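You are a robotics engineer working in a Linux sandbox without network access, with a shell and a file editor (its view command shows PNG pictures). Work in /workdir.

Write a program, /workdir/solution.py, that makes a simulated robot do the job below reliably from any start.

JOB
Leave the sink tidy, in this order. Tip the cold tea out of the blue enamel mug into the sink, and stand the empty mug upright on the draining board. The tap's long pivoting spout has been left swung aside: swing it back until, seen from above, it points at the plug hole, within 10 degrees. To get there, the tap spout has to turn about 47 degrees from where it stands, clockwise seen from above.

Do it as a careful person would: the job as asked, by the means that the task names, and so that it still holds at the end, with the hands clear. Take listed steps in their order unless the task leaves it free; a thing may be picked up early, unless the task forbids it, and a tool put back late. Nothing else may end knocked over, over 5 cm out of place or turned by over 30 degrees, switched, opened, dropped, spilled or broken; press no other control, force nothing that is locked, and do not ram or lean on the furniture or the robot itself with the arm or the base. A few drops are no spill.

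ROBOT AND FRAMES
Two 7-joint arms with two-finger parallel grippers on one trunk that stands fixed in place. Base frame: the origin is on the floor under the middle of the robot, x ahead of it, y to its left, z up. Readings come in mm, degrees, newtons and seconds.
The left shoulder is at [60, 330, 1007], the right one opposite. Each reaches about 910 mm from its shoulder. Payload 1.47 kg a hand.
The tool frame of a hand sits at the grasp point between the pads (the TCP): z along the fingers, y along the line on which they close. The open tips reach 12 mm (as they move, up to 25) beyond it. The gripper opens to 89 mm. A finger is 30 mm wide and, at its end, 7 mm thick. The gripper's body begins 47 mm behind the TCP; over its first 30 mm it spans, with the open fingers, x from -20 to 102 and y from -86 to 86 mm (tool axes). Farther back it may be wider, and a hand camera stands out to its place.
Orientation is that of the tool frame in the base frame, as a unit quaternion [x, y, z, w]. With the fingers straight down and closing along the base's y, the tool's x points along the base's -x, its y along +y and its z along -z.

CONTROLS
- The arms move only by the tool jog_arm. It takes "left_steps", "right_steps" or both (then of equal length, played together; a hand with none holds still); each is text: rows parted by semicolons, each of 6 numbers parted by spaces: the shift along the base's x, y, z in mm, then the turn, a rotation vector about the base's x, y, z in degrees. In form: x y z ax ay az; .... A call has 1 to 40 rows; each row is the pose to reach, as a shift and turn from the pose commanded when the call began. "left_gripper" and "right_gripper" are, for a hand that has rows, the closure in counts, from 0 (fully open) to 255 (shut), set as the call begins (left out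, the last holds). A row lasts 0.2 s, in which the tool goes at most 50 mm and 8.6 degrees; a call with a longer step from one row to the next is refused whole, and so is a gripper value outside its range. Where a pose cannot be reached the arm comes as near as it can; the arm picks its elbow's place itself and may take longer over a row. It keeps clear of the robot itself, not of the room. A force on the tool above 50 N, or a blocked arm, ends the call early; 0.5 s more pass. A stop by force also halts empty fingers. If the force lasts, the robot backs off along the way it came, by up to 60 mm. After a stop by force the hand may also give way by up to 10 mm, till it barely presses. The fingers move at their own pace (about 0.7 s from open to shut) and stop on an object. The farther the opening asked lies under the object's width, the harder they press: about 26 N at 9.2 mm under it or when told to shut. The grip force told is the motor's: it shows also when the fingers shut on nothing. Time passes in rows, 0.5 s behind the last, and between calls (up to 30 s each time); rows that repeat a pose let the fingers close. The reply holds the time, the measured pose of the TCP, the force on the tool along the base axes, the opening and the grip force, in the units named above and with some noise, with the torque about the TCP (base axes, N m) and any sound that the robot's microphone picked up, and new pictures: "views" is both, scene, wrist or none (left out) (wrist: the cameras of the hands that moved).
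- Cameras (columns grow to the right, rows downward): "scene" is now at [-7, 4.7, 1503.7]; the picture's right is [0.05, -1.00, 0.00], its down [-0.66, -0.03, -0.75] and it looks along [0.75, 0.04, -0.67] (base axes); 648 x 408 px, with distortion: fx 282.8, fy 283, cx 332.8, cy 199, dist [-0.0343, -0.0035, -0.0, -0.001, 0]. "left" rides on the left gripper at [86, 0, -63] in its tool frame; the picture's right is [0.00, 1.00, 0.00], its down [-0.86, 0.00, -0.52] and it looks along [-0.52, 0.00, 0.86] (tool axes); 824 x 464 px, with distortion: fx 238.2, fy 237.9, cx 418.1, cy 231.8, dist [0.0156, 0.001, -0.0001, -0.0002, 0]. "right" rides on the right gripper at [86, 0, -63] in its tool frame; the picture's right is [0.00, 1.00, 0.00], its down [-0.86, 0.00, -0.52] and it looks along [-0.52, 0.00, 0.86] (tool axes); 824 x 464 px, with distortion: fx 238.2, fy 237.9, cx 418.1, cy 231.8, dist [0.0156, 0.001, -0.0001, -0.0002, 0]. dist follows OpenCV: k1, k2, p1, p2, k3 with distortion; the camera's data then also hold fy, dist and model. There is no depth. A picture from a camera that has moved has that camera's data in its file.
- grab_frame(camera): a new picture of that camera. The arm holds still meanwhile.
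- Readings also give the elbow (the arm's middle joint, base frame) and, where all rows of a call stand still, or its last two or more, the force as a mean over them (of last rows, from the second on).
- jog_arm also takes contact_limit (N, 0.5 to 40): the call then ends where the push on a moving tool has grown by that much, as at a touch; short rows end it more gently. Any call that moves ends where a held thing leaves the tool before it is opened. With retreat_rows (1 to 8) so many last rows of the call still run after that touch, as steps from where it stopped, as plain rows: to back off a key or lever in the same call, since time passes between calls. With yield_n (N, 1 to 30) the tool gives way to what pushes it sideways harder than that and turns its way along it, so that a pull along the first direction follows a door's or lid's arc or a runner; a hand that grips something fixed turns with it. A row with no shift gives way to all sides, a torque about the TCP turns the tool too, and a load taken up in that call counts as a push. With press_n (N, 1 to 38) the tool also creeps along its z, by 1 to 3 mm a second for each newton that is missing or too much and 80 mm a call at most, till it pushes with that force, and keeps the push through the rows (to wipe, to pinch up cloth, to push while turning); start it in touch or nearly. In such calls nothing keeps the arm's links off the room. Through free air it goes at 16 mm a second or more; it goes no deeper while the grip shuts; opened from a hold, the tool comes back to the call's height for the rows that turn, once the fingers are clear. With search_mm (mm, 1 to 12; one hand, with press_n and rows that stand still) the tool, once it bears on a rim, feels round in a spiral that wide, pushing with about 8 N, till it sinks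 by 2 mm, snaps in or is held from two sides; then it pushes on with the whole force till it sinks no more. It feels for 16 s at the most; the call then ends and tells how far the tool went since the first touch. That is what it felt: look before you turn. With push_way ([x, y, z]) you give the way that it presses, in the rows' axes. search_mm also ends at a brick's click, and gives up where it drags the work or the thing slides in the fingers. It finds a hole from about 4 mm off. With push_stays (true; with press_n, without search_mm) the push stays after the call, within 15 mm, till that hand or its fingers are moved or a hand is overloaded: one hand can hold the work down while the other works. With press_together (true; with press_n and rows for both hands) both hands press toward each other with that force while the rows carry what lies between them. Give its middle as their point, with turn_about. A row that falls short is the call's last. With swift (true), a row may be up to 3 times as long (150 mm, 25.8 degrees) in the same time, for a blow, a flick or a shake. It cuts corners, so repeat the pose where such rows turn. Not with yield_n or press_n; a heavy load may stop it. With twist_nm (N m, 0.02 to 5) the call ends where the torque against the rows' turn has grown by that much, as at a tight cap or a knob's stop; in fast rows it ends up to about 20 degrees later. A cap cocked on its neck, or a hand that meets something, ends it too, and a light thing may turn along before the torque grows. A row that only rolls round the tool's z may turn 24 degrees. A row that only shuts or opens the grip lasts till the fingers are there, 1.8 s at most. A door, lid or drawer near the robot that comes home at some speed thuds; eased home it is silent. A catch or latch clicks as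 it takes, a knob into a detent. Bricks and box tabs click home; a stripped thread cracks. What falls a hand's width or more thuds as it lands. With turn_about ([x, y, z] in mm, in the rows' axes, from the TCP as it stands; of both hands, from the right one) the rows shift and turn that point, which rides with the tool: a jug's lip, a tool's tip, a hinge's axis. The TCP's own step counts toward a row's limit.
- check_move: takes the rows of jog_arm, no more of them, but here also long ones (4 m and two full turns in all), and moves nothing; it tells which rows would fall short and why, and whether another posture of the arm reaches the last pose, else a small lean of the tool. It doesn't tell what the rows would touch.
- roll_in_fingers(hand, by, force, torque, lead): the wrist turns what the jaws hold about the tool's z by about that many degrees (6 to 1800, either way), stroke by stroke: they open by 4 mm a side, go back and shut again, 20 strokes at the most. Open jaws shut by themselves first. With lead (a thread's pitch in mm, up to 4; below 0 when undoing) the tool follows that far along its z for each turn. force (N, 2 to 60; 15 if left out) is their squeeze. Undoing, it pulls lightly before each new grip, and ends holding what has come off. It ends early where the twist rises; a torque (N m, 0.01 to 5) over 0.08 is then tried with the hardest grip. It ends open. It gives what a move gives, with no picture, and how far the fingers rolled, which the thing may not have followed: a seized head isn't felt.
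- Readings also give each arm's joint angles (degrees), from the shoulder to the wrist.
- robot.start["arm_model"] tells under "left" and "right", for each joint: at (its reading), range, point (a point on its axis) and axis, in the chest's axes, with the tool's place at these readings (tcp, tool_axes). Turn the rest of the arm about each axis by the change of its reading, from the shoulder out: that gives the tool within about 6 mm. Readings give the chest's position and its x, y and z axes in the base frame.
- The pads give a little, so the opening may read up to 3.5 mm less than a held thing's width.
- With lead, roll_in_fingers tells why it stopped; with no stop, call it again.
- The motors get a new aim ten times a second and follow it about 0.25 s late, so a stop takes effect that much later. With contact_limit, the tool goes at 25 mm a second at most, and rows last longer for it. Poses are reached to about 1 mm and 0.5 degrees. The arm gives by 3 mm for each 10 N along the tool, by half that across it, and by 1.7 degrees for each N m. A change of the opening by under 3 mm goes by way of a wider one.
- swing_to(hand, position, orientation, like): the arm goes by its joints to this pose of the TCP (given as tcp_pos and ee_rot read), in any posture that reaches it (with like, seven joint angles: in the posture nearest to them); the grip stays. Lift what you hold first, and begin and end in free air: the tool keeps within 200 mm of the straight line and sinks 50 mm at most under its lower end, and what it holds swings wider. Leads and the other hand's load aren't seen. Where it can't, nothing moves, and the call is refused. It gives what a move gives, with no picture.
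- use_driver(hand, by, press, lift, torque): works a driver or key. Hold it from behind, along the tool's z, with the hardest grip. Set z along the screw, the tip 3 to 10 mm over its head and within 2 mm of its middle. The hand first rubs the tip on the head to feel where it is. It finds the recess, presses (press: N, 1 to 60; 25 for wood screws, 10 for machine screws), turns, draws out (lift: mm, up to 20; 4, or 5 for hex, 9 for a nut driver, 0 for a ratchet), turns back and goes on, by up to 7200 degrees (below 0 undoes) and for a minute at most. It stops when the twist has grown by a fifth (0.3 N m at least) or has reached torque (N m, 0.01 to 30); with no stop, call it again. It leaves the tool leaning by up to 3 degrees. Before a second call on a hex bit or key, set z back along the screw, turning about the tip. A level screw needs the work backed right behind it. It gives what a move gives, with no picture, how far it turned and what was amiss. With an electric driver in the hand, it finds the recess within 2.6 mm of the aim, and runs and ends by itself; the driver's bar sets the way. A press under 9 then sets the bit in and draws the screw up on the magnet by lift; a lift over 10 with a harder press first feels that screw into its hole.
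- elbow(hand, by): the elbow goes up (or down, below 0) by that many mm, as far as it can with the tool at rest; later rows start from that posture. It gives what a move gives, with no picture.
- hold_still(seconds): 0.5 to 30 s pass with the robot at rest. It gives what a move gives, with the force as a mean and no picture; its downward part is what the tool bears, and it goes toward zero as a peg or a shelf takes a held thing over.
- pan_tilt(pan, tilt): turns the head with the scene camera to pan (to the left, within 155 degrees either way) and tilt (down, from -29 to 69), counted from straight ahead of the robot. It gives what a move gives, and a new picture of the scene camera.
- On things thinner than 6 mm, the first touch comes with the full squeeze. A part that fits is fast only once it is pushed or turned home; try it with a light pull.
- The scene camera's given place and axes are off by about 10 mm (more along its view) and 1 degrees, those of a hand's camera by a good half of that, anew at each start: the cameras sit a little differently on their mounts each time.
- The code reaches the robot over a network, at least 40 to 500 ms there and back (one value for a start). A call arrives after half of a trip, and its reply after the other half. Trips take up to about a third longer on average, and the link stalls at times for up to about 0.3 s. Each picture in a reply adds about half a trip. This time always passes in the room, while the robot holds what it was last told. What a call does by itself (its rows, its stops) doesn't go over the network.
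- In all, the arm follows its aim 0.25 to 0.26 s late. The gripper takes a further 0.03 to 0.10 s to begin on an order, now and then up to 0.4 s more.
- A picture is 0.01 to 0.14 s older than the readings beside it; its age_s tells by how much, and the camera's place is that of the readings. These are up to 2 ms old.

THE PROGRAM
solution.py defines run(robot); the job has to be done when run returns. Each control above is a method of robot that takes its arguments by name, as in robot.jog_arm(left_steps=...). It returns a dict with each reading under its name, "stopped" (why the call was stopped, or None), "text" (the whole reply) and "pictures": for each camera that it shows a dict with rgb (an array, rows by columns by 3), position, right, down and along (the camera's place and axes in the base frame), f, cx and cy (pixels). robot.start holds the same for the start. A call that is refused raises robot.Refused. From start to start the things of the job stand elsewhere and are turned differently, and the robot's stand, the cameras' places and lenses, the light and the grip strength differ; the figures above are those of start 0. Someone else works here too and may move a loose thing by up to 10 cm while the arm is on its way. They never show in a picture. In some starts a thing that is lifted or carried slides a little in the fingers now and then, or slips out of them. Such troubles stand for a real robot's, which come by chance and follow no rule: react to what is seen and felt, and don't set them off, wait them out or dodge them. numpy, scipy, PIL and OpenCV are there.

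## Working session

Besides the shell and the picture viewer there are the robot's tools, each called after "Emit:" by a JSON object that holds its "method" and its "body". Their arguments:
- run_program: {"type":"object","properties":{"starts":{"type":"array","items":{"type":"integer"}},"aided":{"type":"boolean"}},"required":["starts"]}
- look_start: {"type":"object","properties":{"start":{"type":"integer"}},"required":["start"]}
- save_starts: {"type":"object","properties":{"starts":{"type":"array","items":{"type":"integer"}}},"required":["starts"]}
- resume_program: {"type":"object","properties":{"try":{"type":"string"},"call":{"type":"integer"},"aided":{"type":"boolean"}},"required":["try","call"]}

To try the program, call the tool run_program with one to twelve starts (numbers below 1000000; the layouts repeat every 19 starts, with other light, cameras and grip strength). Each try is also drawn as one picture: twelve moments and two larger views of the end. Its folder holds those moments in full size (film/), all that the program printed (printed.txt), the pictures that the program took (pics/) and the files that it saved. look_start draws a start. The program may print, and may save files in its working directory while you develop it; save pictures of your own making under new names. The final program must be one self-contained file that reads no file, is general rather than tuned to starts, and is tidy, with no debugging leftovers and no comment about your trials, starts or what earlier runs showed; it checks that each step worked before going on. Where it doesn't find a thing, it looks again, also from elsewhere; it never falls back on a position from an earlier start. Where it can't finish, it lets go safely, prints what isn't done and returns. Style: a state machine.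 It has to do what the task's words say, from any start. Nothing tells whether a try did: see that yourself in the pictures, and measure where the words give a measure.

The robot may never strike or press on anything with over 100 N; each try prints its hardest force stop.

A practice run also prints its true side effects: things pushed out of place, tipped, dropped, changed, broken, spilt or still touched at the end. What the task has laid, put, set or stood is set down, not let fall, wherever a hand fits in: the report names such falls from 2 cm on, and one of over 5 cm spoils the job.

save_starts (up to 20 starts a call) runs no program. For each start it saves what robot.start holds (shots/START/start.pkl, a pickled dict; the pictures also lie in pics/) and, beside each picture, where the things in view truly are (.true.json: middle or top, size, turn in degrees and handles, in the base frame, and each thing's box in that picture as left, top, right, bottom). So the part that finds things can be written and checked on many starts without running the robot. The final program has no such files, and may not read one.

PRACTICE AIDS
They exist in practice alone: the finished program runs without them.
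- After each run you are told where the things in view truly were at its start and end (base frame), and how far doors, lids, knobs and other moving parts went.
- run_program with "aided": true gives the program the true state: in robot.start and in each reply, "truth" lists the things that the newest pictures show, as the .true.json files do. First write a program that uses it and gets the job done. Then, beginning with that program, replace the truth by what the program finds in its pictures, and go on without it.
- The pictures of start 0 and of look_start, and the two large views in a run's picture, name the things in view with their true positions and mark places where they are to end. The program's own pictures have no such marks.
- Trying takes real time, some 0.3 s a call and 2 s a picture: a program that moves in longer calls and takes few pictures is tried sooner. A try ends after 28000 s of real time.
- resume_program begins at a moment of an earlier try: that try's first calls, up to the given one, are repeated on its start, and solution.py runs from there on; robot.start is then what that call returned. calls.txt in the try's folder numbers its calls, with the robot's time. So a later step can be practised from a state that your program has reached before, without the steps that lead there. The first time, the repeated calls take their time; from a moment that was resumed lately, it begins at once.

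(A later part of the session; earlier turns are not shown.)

View /tmp/sc0.png

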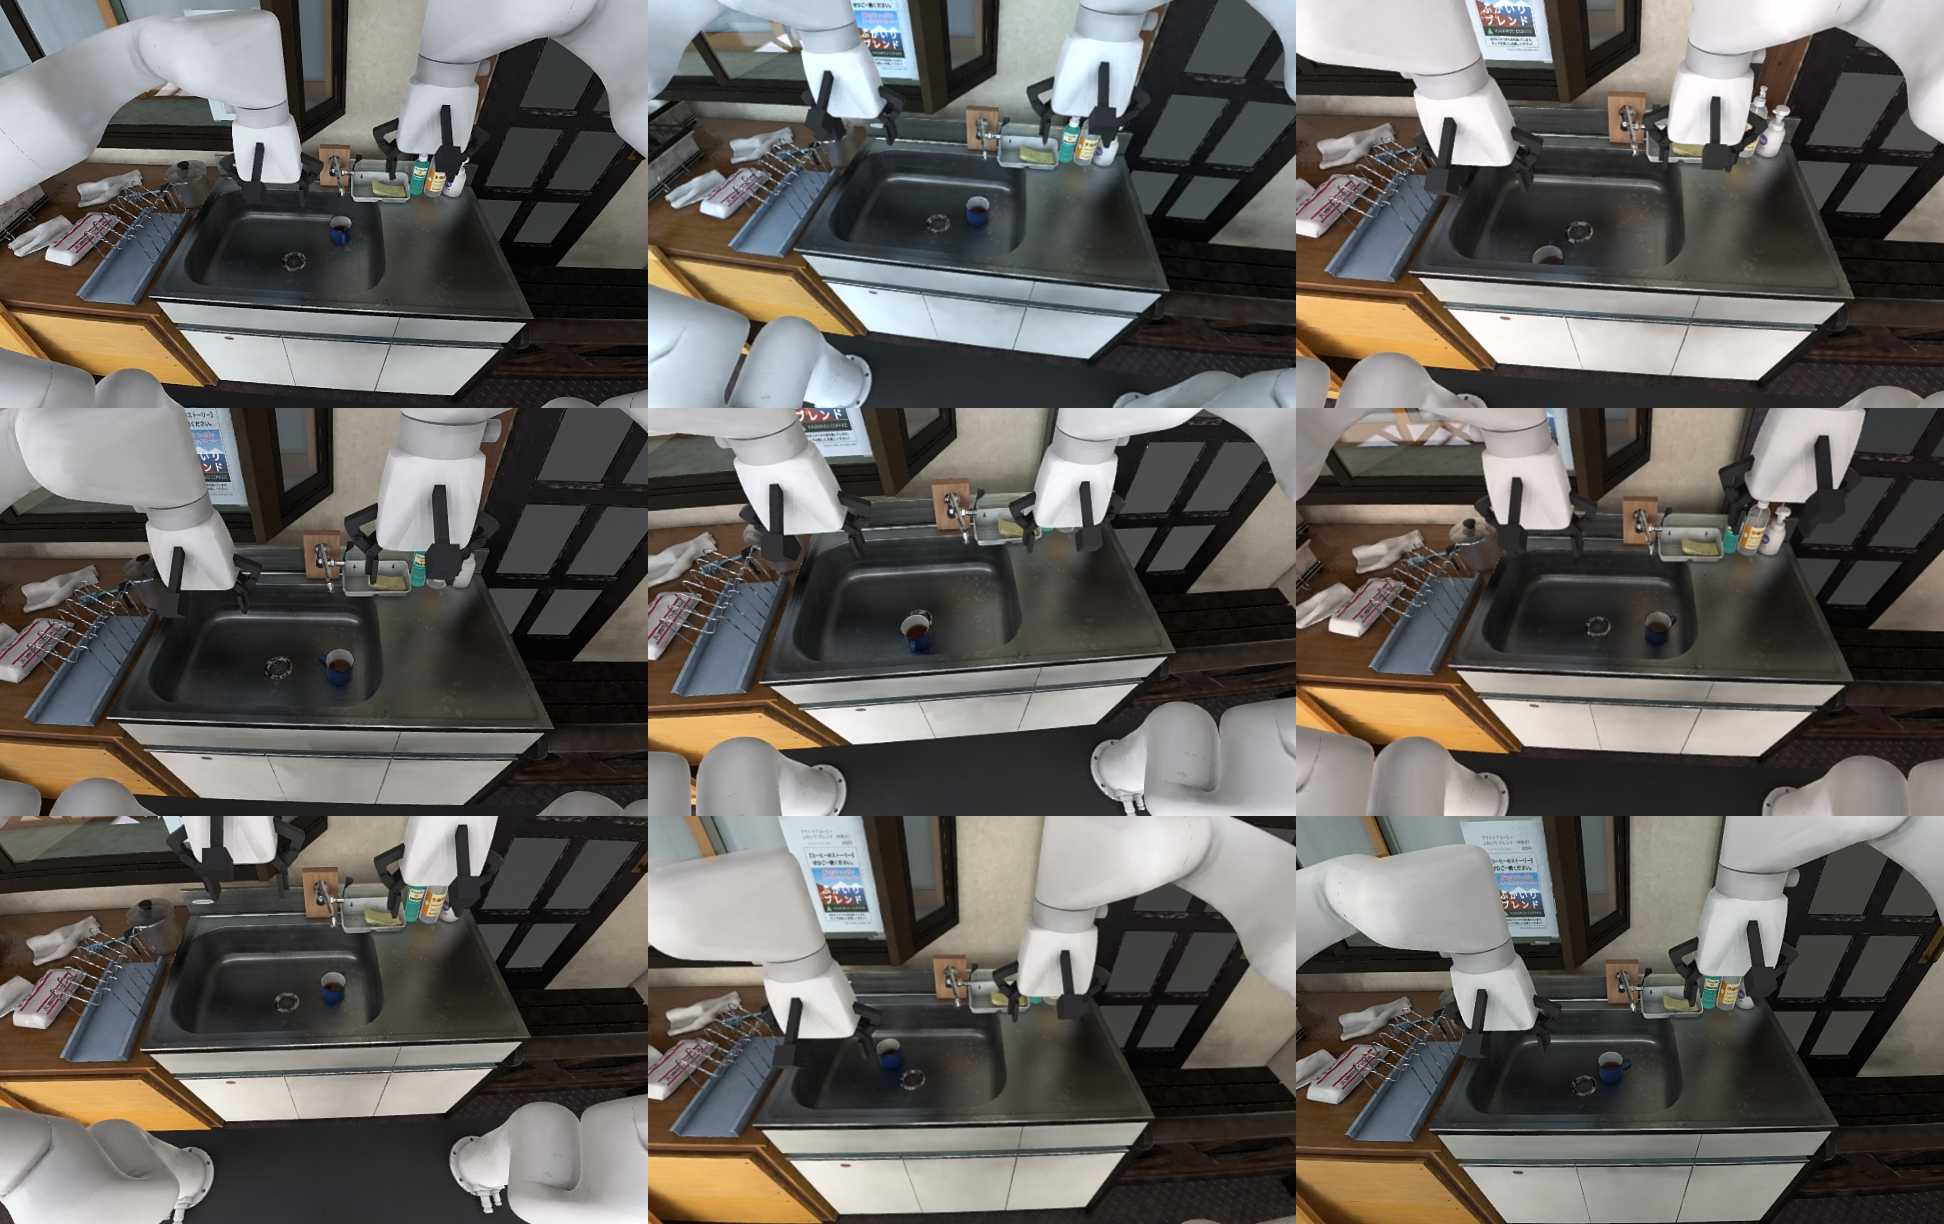

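View /tmp/sc9.png

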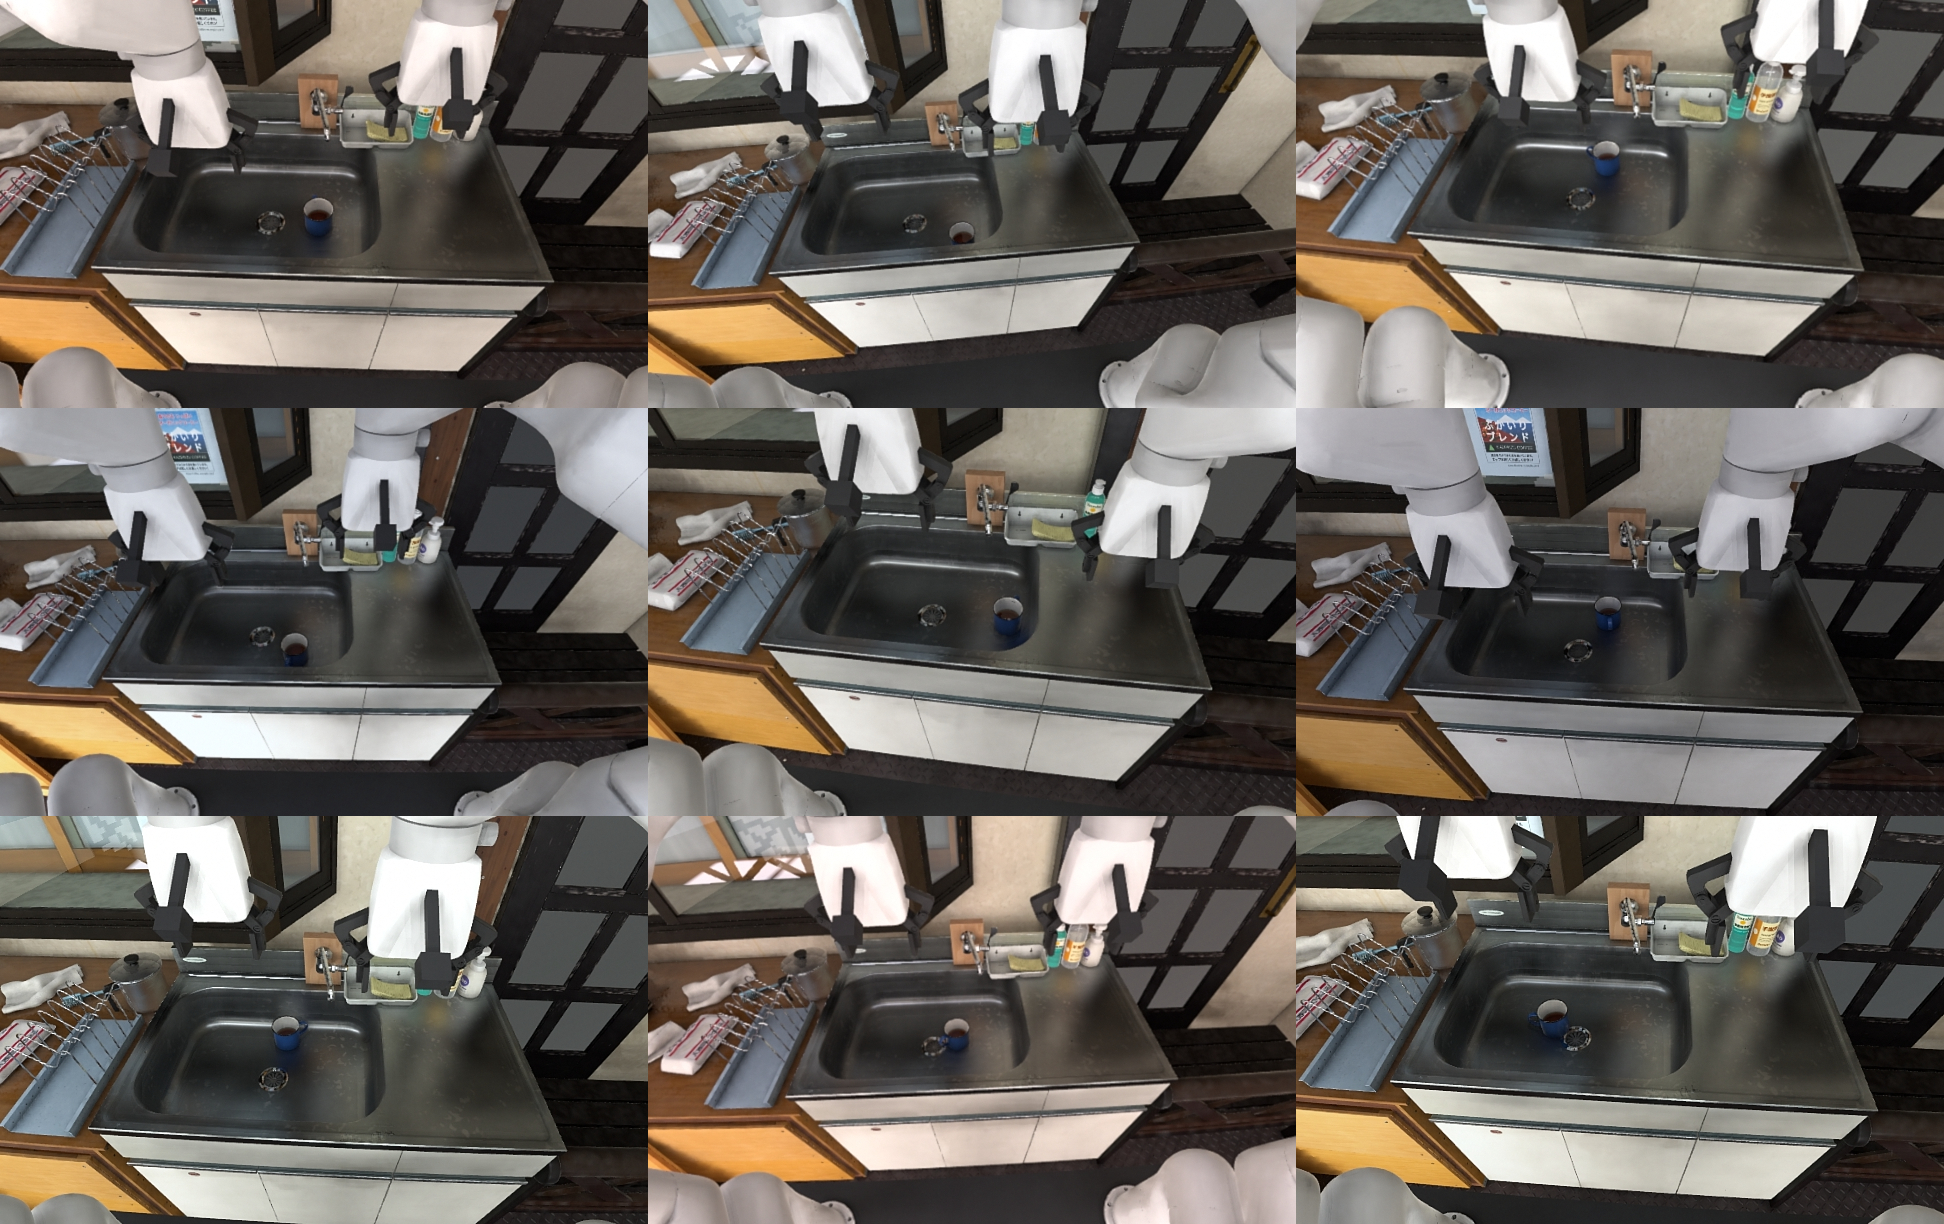

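```bash
cd /workdir; python3 -c "
from PIL import Image
import json,pickle
W=Image.new('RGB',(1600,1200))
k=0
for s in [3,15,4,2]:
  for c in ['scene','left','right']:
    im=Image.open(f'shots/{s}/pics/000_{c}.png')
    t=[t for t in json.load(open(f'shots/{s}/pics/000_{c}.true.json'))['things'] if t['name']=='tap spout']
    if not t: k+=1; continue
    b=t[0]['box']; cx=(b[0]+b[2])//2; cy=(b[1]+b[3])//2
    W.paste(im.crop((cx-50,cy-50,cx+50,cy+50)).resize((400,400),Image.BICUBIC),((k//3)*400,(k%3)*400)); k+=1
W.save('/tmp/tap.png')
for s in range(19):
    d=pickle.load(open(f'shots/{s}/start.pkl','rb'))
    print(s,[(c,p['f'],p['cx'],p['cy'],p['rgb'].shape,p['dist'].tolist()) for c,p in d['pictures'].items() if c!='right'], d['pictures']['right']['f'])
"
```

```text
0 [('scene', 282.8, 332.8, 199.0, (408, 648, 3), [-0.0343, -0.0035, -0.0, -0.001, 0.0]), ('left', 238.2, 418.1, 231.8, (464, 824, 3), [0.0156, 0.001, -0.0001, -0.0002, 0.0])] 238.2
1 [('scene', 283.0, 332.8, 199.0, (408, 648, 3), [-0.0343, -0.0035, -0.0, -0.001, 0.0]), ('left', 238.2, 418.1, 231.8, (464, 824, 3), [0.0156, 0.001, -0.0001, -0.0002, 0.0])] 238.2
2 [('scene', 332.2, 332.8, 199.0, (408, 648, 3), [-0.0343, -0.0035, -0.0, -0.001, 0.0]), ('left', 238.2, 418.1, 231.8, (464, 824, 3), [0.0156, 0.001, -0.0001, -0.0002, 0.0])] 238.2
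3 [('scene', 313.3, 332.8, 199.0, (408, 648, 3), [-0.0343, -0.0035, -0.0, -0.001, 0.0]), ('left', 238.2, 418.1, 231.8, (464, 824, 3), [0.0156, 0.001, -0.0001, -0.0002, 0.0])] 238.2
4 [('scene', 307.3, 332.8, 199.0, (408, 648, 3), [-0.0343, -0.0035, -0.0, -0.001, 0.0]), ('left', 238.2, 418.1, 231.8, (464, 824, 3), [0.0156, 0.001, -0.0001, -0.0002, 0.0])] 238.2
5 [('scene', 301.9, 332.8, 199.0, (408, 648, 3), [-0.0343, -0.0035, -0.0, -0.001, 0.0]), ('left', 238.2, 418.1, 231.8, (464, 824, 3), [0.0156, 0.001, -0.0001, -0.0002, 0.0])] 238.2
6 [('scene', 293.0, 332.8, 199.0, (408, 648, 3), [-0.0343, -0.0035, -0.0, -0.001, 0.0]), ('left', 238.2, 418.1, 231.8, (464, 824, 3), [0.0156, 0.001, -0.0001, -0.0002, 0.0])] 238.2
7 [('scene', 299.5, 332.8, 199.0, (408, 648, 3), [-0.0343, -0.0035, -0.0, -0.001, 0.0]), ('left', 238.2, 418.1, 231.8, (464, 824, 3), [0.0156, 0.001, -0.0001, -0.0002, 0.0])] 238.2
8 [('scene', 306.1, 332.8, 199.0, (408, 648, 3), [-0.0343, -0.0035, -0.0, -0.001, 0.0]), ('left', 238.2, 418.1, 231.8, (464, 824, 3), [0.0156, 0.001, -0.0001, -0.0002, 0.0])] 238.2
9 [('scene', 350.2, 332.8, 199.0, (408, 648, 3), [-0.0343, -0.0035, -0.0, -0.001, 0.0]), ('left', 238.2, 418.1, 231.8, (464, 824, 3), [0.0156, 0.001, -0.0001, -0.0002, 0.0])] 238.2
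10 [('scene', 280.9, 332.8, 199.0, (408, 648, 3), [-0.0343, -0.0035, -0.0, -0.001, 0.0]), ('left', 238.2, 418.1, 231.8, (464, 824, 3), [0.0156, 0.001, -0.0001, -0.0002, 0.0])] 238.2
11 [('scene', 347.6, 332.8, 199.0, (408, 648, 3), [-0.0343, -0.0035, -0.0, -0.001, 0.0]), ('left', 238.2, 418.1, 231.8, (464, 824, 3), [0.0156, 0.001, -0.0001, -0.0002, 0.0])] 238.2
12 [('scene', 291.4, 332.8, 199.0, (408, 648, 3), [-0.0343, -0.0035, -0.0, -0.001, 0.0]), ('left', 238.2, 418.1, 231.8, (464, 824, 3), [0.0156, 0.001, -0.0001, -0.0002, 0.0])] 238.2
13 [('scene', 356.5, 332.8, 199.0, (408, 648, 3), [-0.0343, -0.0035, -0.0, -0.001, 0.0]), ('left', 238.2, 418.1, 231.8, (464, 824, 3), [0.0156, 0.001, -0.0001, -0.0002, 0.0])] 238.2
14 [('scene', 345.4, 332.8, 199.0, (408, 648, 3), [-0.0343, -0.0035, -0.0, -0.001, 0.0]), ('left', 238.2, 418.1, 231.8, (464, 824, 3), [0.0156, 0.001, -0.0001, -0.0002, 0.0])] 238.2
15 [('scene', 334.3, 332.8, 199.0, (408, 648, 3), [-0.0343, -0.0035, -0.0, -0.001, 0.0]), ('left', 238.2, 418.1, 231.8, (464, 824, 3), [0.0156, 0.001, -0.0001, -0.0002, 0.0])] 238.2
16 [('scene', 290.0, 332.8, 199.0, (408, 648, 3), [-0.0343, -0.0035, -0.0, -0.001, 0.0]), ('left', 238.2, 418.1, 231.8, (464, 824, 3), [0.0156, 0.001, -0.0001, -0.0002, 0.0])] 238.2
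17 [('scene', 364.0, 332.8, 199.0, (408, 648, 3), [-0.0343, -0.0035, -0.0, -0.001, 0.0]), ('left', 238.2, 418.1, 231.8, (464, 824, 3), [0.0156, 0.001, -0.0001, -0.0002, 0.0])] 238.2
18 [('scene', 326.7, 332.8, 199.0, (408, 648, 3), [-0.0343, -0.0035, -0.0, -0.001, 0.0]), ('left', 238.2, 418.1, 231.8, (464, 824, 3), [0.0156, 0.001, -0.0001, -0.0002, 0.0])] 238.2
```

View /tmp/tap.png

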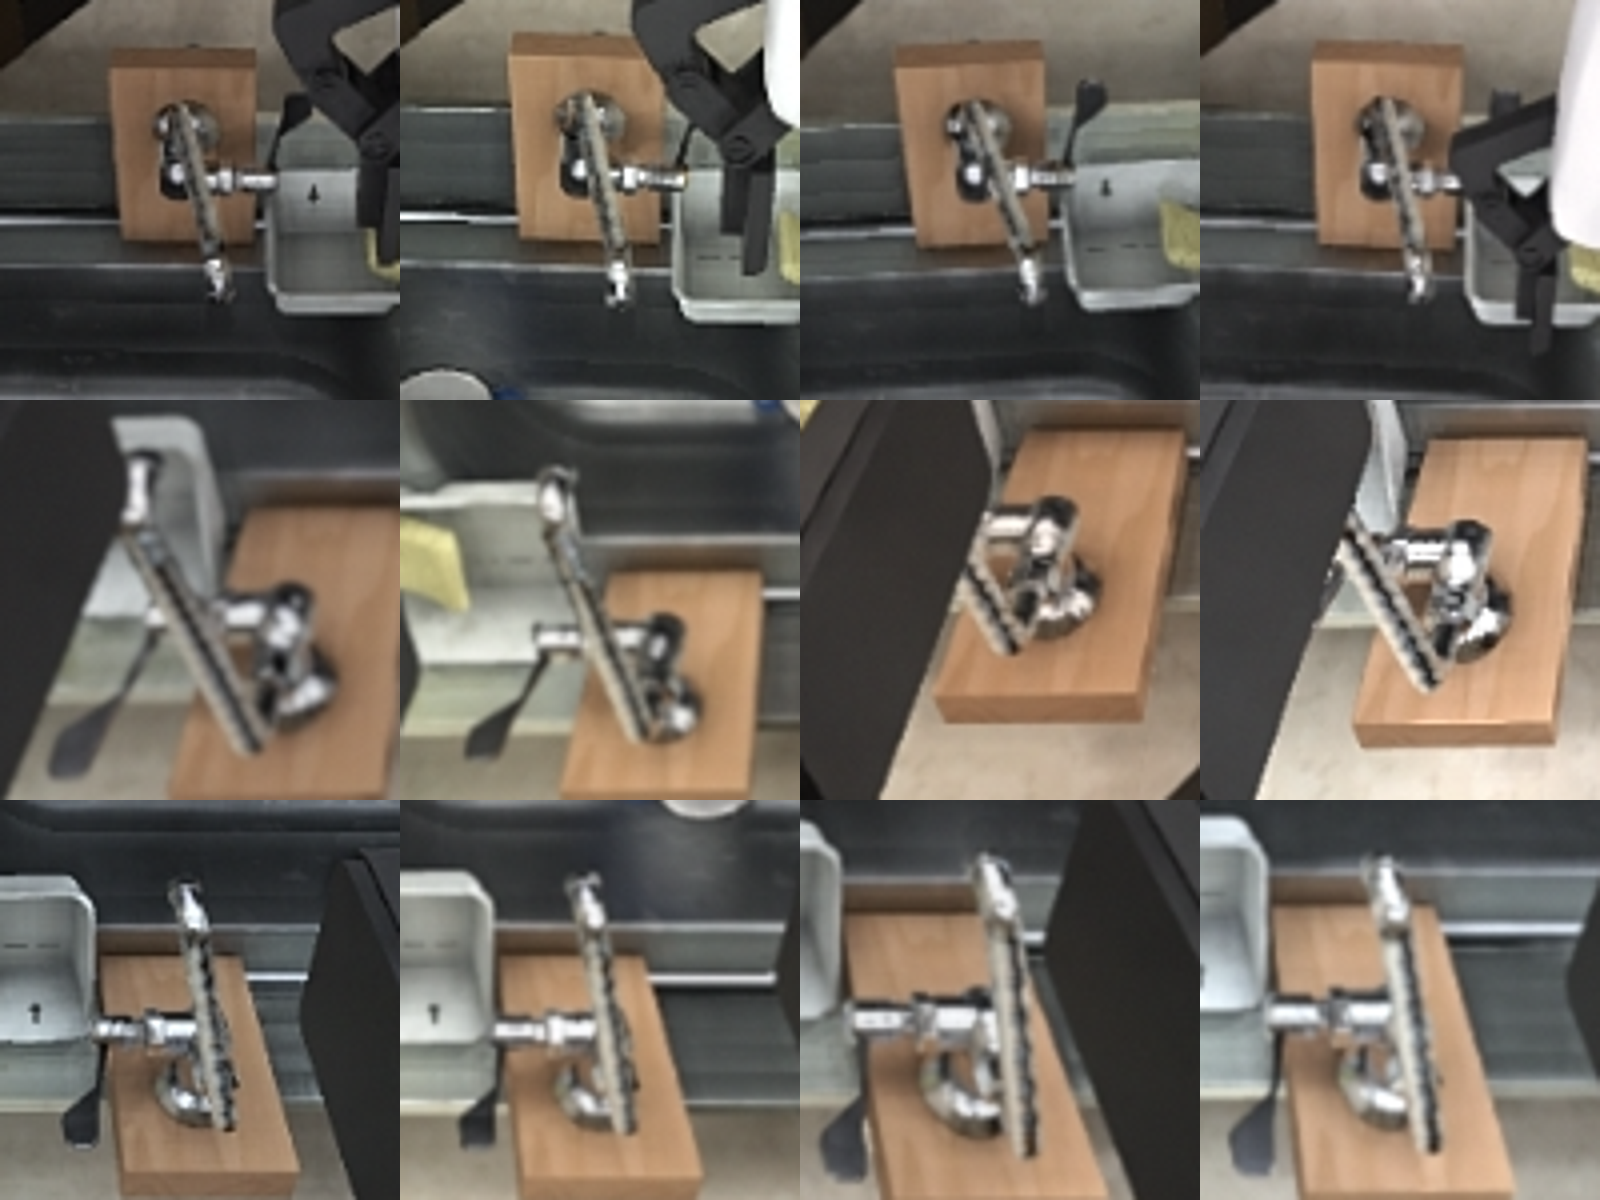

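```bash
mkdir -p /workdir/dev; cd /workdir; cat > dev/base.py <<'EOF'
import numpy as np, pickle, time
from scipy.spatial.transform import Rotation as Rot

def pose(r,h): return np.array(r[h+'_tcp_pos'],float), Rot.from_quat(r[h+'_ee_rot']).as_matrix()
DOWN=np.diag([-1.,1,-1])
def ori(yaw=0,pitch=0,roll=0):
    return (Rot.from_euler('z',yaw,degrees=True)*Rot.from_euler('y',-pitch,degrees=True)).as_matrix()@DOWN@Rot.from_euler('z',roll,degrees=True).as_matrix()
def rows(p0,R0,p1,R1,v=40,w=8):
    rv=Rot.from_matrix(R1@R0.T).as_rotvec(degrees=True); d=np.array(p1)-p0
    n=max(1,int(np.ceil(max(np.linalg.norm(d)/v,np.linalg.norm(rv)/w))))
    return '; '.join(' '.join('%.2f'%x for x in np.r_[d,rv]*k/n) for k in list(range(1,n+1))+[n])
class B:
    def __init__(s,robot): s.robot=robot; s.r=robot.start
    def go(s,h,p,R,v=40,w=8,grip=None,**k):
        p0,R0=pose(s.r,h)
        a={h+'_steps':rows(p0,R0,p,R,v,w)}
        if grip is not None: a[h+'_gripper']=grip
        s.r=s.robot.jog_arm(**a,**k)
        print(h,'go',np.round(p),'->',s.r[h+'_tcp_pos'],s.r[h+'_joint angles'],s.r['stopped'],s.r[h+'_contact_force'],s.r[h+'_ft_torque'],s.r[h+'_gripper_width'])
        return s.r
EOF
cat dev/base.py > solution.py; cat >> solution.py <<'EOF'
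def run(robot):
    b=B(robot)
    p0,R0=pose(b.r,'left')
    r=robot.check_move(left_steps='100 0 -100 0 0 0; 300 0 -300 0 0 0; 480 -100 -470 0 0 0')
    print({k:v for k,v in r.items() if k!='pictures'})
    r=b.go('right',[380,-420,1150],ori(0,0),views='both')
    print(r['text'])
    print(r['truth'])
    b.go('left',[560,150,1050],ori(0,-10),views='both')
    b.go('left',[600,200,900],ori(0,0),views='both')
    b.go('left',[620,130,800],ori(-30,10),views='both')
    b.go('left',[670,110,770],ori(-50,10),views='both')
    b.go('left',[640,170,720],ori(-60,20),views='both')
    b.go('left',[640,170,960],ori(-60,20),views='both')
    b.go('left',[720,170,960],ori(-70,40),views='both')
    b.go('left',[720,170,1080],ori(-40,20),views='both')
    b.go('left',[730,60,1080],ori(-20,20),views='both')
    b.go('left',[400,330,1150],ori(0,0),views='both')
    b.go('right',[600,-300,1000],ori(0,0),views='both')
    b.go('right',[650,-150,1000],ori(45,30),views='both')
    r=robot.grab_frame(camera='left'); print(r.keys(), r['text'])
EOF
```

```text
(no output)
```

Emit:
{"method": "run_program", "body": {"starts": [0], "aided": true}}

```text
start 0: the program ran to its end; ended at 30 s after 15 calls; force stops 0; side effects: none; picture: runs/002_start0/film.png
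truly, at the start (base frame, mm): enamel mug middle [737.0, 24.0, 680.0], turned -168.0 degrees; steel sink middle [647.0, 25.0, 762.0], turned -90.0 degrees; draining board top [575.0, -305.0, 794.0], turned -90.0 degrees; tap spout middle [745.0, 42.0, 961.0], turned to 40.0 degrees (shut 0.0, open 40.0)
truly, at the end (base frame, mm): enamel mug middle [737.0, 24.0, 680.0], turned -168.0 degrees; steel sink middle [647.0, 25.0, 762.0], turned -90.0 degrees; draining board top [575.0, -305.0, 794.0], turned -90.0 degrees; tap spout middle [745.0, 42.0, 961.0], turned to 40.0 degrees (shut 0.0, open 40.0); tap lever middle [828.0, -11.0, 928.0], turned to -0.0 degrees (shut 0.0, open 80.0); dish soap cap middle [871.0, -263.0, 964.0], turned -102.0 degrees; yellow sponge middle [845.0, -152.0, 817.0]; hand gel pump middle [864.0, -329.0, 1019.0], slid to -0.0 (shut 0.0, open 12.0); dish soap bottle middle [871.0, -263.0, 876.0], turned -102.0 degrees; sponge tray middle [851.0, -118.0, 825.0], turned -88.0 degrees; hand gel bottle middle [869.0, -330.0, 896.0], turned -90.0 degrees; foam soap pump middle [875.0, -406.0, 947.0], slid to -0.0 (shut 0.0, open 14.0); foam soap bottle middle [876.0, -408.0, 854.0], turned -90.0 degrees; sink drawer middle [520.0, -321.0, 680.0], slid to 0.0 (shut 0.0, open 330.0)
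truly, parts that move: tap spout turns from 0 (shut) to 40 (open) degrees: 40 at the start, 40 to 40 on the way, 40 at the end; tap lever turns from 0 (shut) to 80 (open) degrees: -0 at the start, -0 to -0 on the way, -0 at the end; hand gel pump slides from 0 (shut) to 12 (open) mm: -0 at the start, -0 to -0 on the way, -0 at the end; foam soap pump slides from 0 (shut) to 14 (open) mm: -0 at the start, -0 to -0 on the way, -0 at the end; sink drawer slides from 0 (shut) to 330 (open) mm: 0 at the start, 0 to 0 on the way, 0 at the end
, 0.0, 0.0], [0.0, 1.0, 0.0], [0.0, 0.0, 1.0]]
head pan, tilt: [2.9, 41.7]
[{'name': 'enamel mug', 'centre': [737.0, 24.0, 680.0], 'size': [118.0, 86.0, 80.0], 'yaw': -168.0, 'tilt': 0, 'foot_top_z': [640.0, 720.0], 'handles': [[682.0, 12.0, 691.0]]}, {'name': 'steel sink', 'centre': [647.0, 25.0, 762.0], 'size': [1050.0, 582.0, 270.0], 'yaw': -90.0, 'tilt': 0, 'foot_top_z': [627.0, 897.0]}, {'name': 'draining board', 'top': [575.0, -305.0, 794.0], 'size': [310.0, 350.0], 'yaw': -90.0}, {'name': 'tap spout', 'centre': [745.0, 42.0, 961.0], 'handles': [[721.0, 37.0, 966.0]], 'moves': 'turns', 'axis': [0.0, 0.0, 1.0], 'pivot': [828.0, 61.0, 908.0], 'now': 40.0, 'shut_open': [0.0, 40.0]}]
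left go [ 560  150 1050] -> [559.0, 148.9, 1049.8] [47.1, 23.1, -38.2, 76.5, 15.7, 94.8, -169.9] None [-0.5, 0.0, 1.0] [0.03, -0.01, 0.03] 88.8
left go [600 200 900] -> [599.3, 201.1, 897.8] [38.3, 22.5, -28.6, 102.2, 12.9, 58.9, -175.4] None [0.1, -1.2, -0.5] [0.02, -0.05, 0.0] 88.8
left go [620 130 800] -> [620.1, 129.9, 801.6] [-7.4, 33.6, 28.9, 107.8, -24.3, 34.1, -174.9] None [0.6, -0.1, -0.2] [-0.02, 0.02, 0.0] 88.8
left go [670 110 770] -> [671.5, 109.0, 771.0] [-31.0, 89.2, 88.3, 85.3, -89.6, 78.4, -175.3] None [0.2, 0.2, 0.1] [0.01, -0.03, 0.0] 88.8
left go [640 170 720] -> [671.4, 109.0, 771.2] [-31.0, 89.2, 88.3, 85.4, -89.6, 78.4, -175.3] None [-0.2, -0.3, -0.8] [0.0, 0.01, -0.03] 88.8
left go [640 170 960] -> [669.9, 111.0, 777.5] [-31.8, 89.6, 89.6, 86.4, -90.5, 79.4, -175.4] None [-0.3, -0.3, 0.1] [0.04, -0.01, 0.0] 88.8
left go [720 170 960] -> [669.8, 111.5, 779.5] [-31.9, 89.4, 89.7, 86.5, -90.3, 79.5, -175.3] None [-0.5, -0.3, -0.3] [-0.01, -0.02, -0.01] 88.8
left go [ 720  170 1080] -> [700.2, 145.7, 957.3] [-31.0, 86.1, 111.4, 79.3, -91.6, 95.4, -175.3] None [-0.1, -0.1, -0.7] [0.04, 0.02, 0.03] 88.8
left go [ 730   60 1080] -> [729.1, 61.7, 1078.5] [-5.1, 69.5, 108.6, 46.7, -95.5, 99.0, -156.8] None [0.3, 1.6, 0.1] [-0.03, -0.01, 0.02] 88.8
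left go [ 400  330 1150] -> [400.0, 329.5, 1149.9] [-61.9, 75.4, 143.8, 102.3, -54.0, 135.1, -117.0] None [-0.4, -0.2, -0.1] [-0.05, 0.02, -0.03] 88.8
right go [ 600 -300 1000] -> [601.7, -301.2, 1000.6] [128.3, -27.1, -111.9, 94.0, -25.8, 76.7, -159.5] None [0.5, -1.1, 0.2] [0.02, -0.03, -0.03] 88.6
right go [ 650 -150 1000] -> [651.3, -148.7, 1000.7] [125.0, -58.5, -86.5, 104.1, -61.0, 55.6, -175.2] None [0.7, -0.3, -0.1] [-0.04, -0.03, -0.01] 88.6
dict_keys(['stopped', 'text', 'taken', 'truth', 'pictures']) taken
```

```bash
cd /workdir/runs/002_start0; ls . pics film; cat calls.txt | cut -c1-250; head -c 3500 printed.txt
```

```text
.:
calls.txt
film
film.png
pics
printed.txt
solution.py

film:
00_0s.png
01_3s.png
02_8s.png
03_10s.png
04_13s.png
05_14s.png
06_16s.png
07_18s.png
08_20s.png
09_24s.png
10_29s.png
11_30s.png

pics:
000_left.json
000_left.png
000_right.json
000_right.png
000_scene.json
000_scene.png
002_right.json
002_right.png
002_scene.json
002_scene.png
003_left.json
003_left.png
003_scene.json
003_scene.png
004_left.json
004_left.png
004_scene.json
004_scene.png
005_left.json
005_left.png
005_scene.json
005_scene.png
006_left.json
006_left.png
006_scene.json
006_scene.png
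007_left.json
007_left.png
007_scene.json
007_scene.png
008_left.json
008_left.png
008_scene.json
008_scene.png
009_left.json
009_left.png
009_scene.json
009_scene.png
010_left.json
010_left.png
010_scene.json
010_scene.png
011_left.json
011_left.png
011_scene.json
011_scene.png
012_left.json
012_left.png
012_scene.json
012_scene.png
013_right.json
013_right.png
013_scene.json
013_scene.png
014_right.json
014_right.png
014_scene.json
014_scene.png
015_left.json
015_left.png
1 0.2 s check_move
2 2.9 s jog_arm
3 5.5 s jog_arm
4 7.7 s jog_arm
5 9.7 s jog_arm
6 12.8 s jog_arm
7 13.9 s jog_arm
8 15.1 s jog_arm
9 16.3 s jog_arm
10 18.3 s jog_arm
11 20.4 s jog_arm
12 23.8 s jog_arm
13 26.7 s jog_arm
14 29.3 s jog_arm
15 29.8 s grab_frame
{'stopped': None, 'text': 'left hand would fall short: row 3 (row 3: the arm is stretched; short by 153.0 mm and 0.0 degrees; no clear posture reaches the last pose from here)', 'left hand would fall short': 'row 3 (row 3: the arm is stretched; short by 153.0 mm and 0.0 degrees; no clear posture reaches the last pose from here)', 'truth': [{'name': 'enamel mug', 'centre': [737.0, 24.0, 680.0], 'size': [118.0, 86.0, 80.0], 'yaw': -168.0, 'tilt': 0, 'foot_top_z': [640.0, 720.0], 'handles': [[682.0, 12.0, 691.0]]}, {'name': 'steel sink', 'centre': [647.0, 25.0, 762.0], 'size': [1050.0, 582.0, 270.0], 'yaw': -90.0, 'tilt': 0, 'foot_top_z': [627.0, 897.0]}, {'name': 'draining board', 'top': [575.0, -305.0, 794.0], 'size': [310.0, 350.0], 'yaw': -90.0}, {'name': 'tap spout', 'centre': [745.0, 42.0, 961.0], 'handles': [[721.0, 37.0, 966.0]], 'moves': 'turns', 'axis': [0.0, 0.0, 1.0], 'pivot': [828.0, 61.0, 908.0], 'now': 40.0, 'shut_open': [0.0, 40.0]}]}
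right go [ 380 -420 1150] -> [378.3, -418.8, 1148.1] [42.5, -36.7, -36.5, 110.7, -21.1, 99.6, -171.8] None [0.1, -0.3, -0.3] [-0.02, -0.02, 0.01] 88.6
t: 2.9
left_tcp_pos: [366.9, 136.7, 1182.5]
left_ee_rot: [0.0, 1.0, 0.0, 0.0]
left_contact_force: [-0.4, 0.0, -0.6]
left_ft_torque: [0.0, -0.02, 0.0]
left_gripper_width: 88.8
left_gripper_force: 0.1
left_joint angles: [64.5, -20.3, -23.9, 99.3, -8.2, 99.2, -139.4]
left_elbow: [54.6, 388.3, 1299.1]
right_tcp_pos: [378.3, -418.8, 1148.1]
right_ee_rot: [0.0, 1.0, 0.001, 0.0]
right_contact_force: [0.1, -0.3, -0.3]
right_ft_torque: [-0.02, -0.02, 0.01]
right_gripper_width: 88.6
right_gripper_force: 0.1
right_joint angles: [42.5, -36.7, -36.5, 110.7, -21.1, 99.6, -171.8]
right_elbow: [-23.9, -448.4, 1266.4]
right joints allow a turn about the tool's z of: [360.0, -60.0]
chest position: [0.1, -0.1, 1007.0]
chest axes: [[1.0, 0.0, 0.0], [0.0, 1.0, 0.0], [0.0, 0.0, 1.0]]
head pan, tilt: [2.9, 41.7]
[{'name': 'enamel mug', 'centre': [737.0, 24.0, 680.0], 'size': [118.0, 86.0, 80.0], 'yaw': -168.0, 'tilt': 0, 'foot_top_z': [640.0, 720.0], 'handles': [[682.0, 12.0, 691.0]]}, {'name': 'steel sink', 'centre': [647.0, 25.0, 762.0], 'size': [1050.0, 582.0, 270.0], 'yaw': -90.0, 'tilt': 0, 'foot_top_z': [627.0, 897.0]}, {'name': 'draining board', 'top': [575.0, -305.0, 794.0], 'size': [310.0, 350.0], 'yaw': -90.0}, {'name': 'tap spout', 'centre': [745.0, 42.0, 961.0], 'handles': [[721.0, 37.0, 966.0]], 'moves': 'turns', 'axis': [0.0, 0.0, 1.0], 'pivot': [828.0, 61.0, 908.0], 'now': 40.0, 'shut_open': [0.0, 40.0]}]
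left go [ 560  150 1050] -> [559.0, 148.9, 1049.8] [47.1, 23.1, -38.2, 76.5, 15.7, 94.8, -169.9] None [-0.5, 0.0, 1.0] [0.03, -0.01, 0.03] 88.8
left go [600 200 900] -> [599.3, 201.1, 897.8] [38.3, 22.5, -28.6, 102.2, 12.9, 58.9, -175.4] None [0.1, -1.2, -0.5] [0.02, -0.05, 0.0] 88.8
left go [620 130 800] -> [620.1, 129.9, 801.6] [-7.4, 33.6, 28.9, 107.8, -24.3, 34.1, -174.9] None [0.6, -0.1, -0.2] [-0.02, 0.02, 0.0] 88.8
left go [670 110 770] -> [671.5, 109.0, 771.0] [-31.0, 89.2, 88.3, 85.3, -89.6, 78.4, -175.3] None [0.2, 0.2, 0.1] [0.01, -0.03, 0.0] 88.8
left go [640 170 720] -> [671.4, 109.0, 771.2] [-31.0, 89.2, 88.3, 85.4, -89.6, 78.4, -175.3] None [-0.2, -0.3, -0.8] [0.0, 0.01, -0.03] 88.8
left go [640 170 960] -> [669.9, 111.0, 777.5] [-31.8, 89.6, 89.6, 86.4, -90.5, 79.4, -175.4] None [-0.3, -0.3, 0.1] [0.04, -0.01, 0.0] 88.8
left go [720 170 960] -> [669.8, 111.5, 779.5] [-31.9, 89.4, 89.7, 86.5, -90.3, 79.5, -175.3] None [-0.5, -0.3, -0.3] 
```

View /workdir/runs/002_start0/film.png

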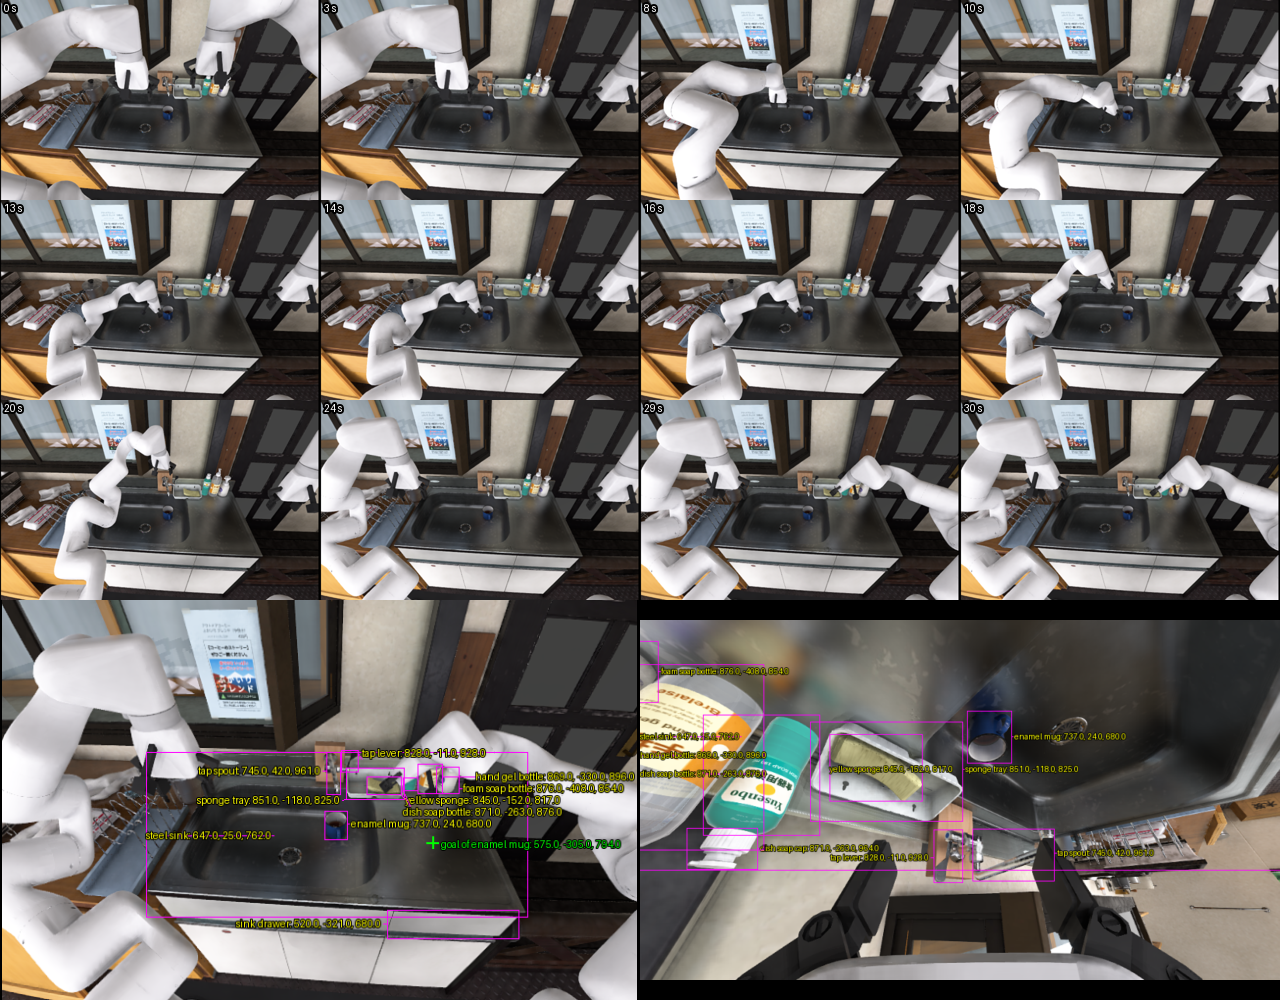

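```bash
cd /workdir/runs/002_start0; python3 -c "
from PIL import Image
W=Image.new('RGB',(1648,1392))
for i,n in enumerate(['003_left','004_left','005_left','006_left','010_left','011_left']):
    W.paste(Image.open(f'pics/{n}.png'),((i%2)*824,(i//2)*464))
W.save('/tmp/a.png')"
```

```text
(no output)
```

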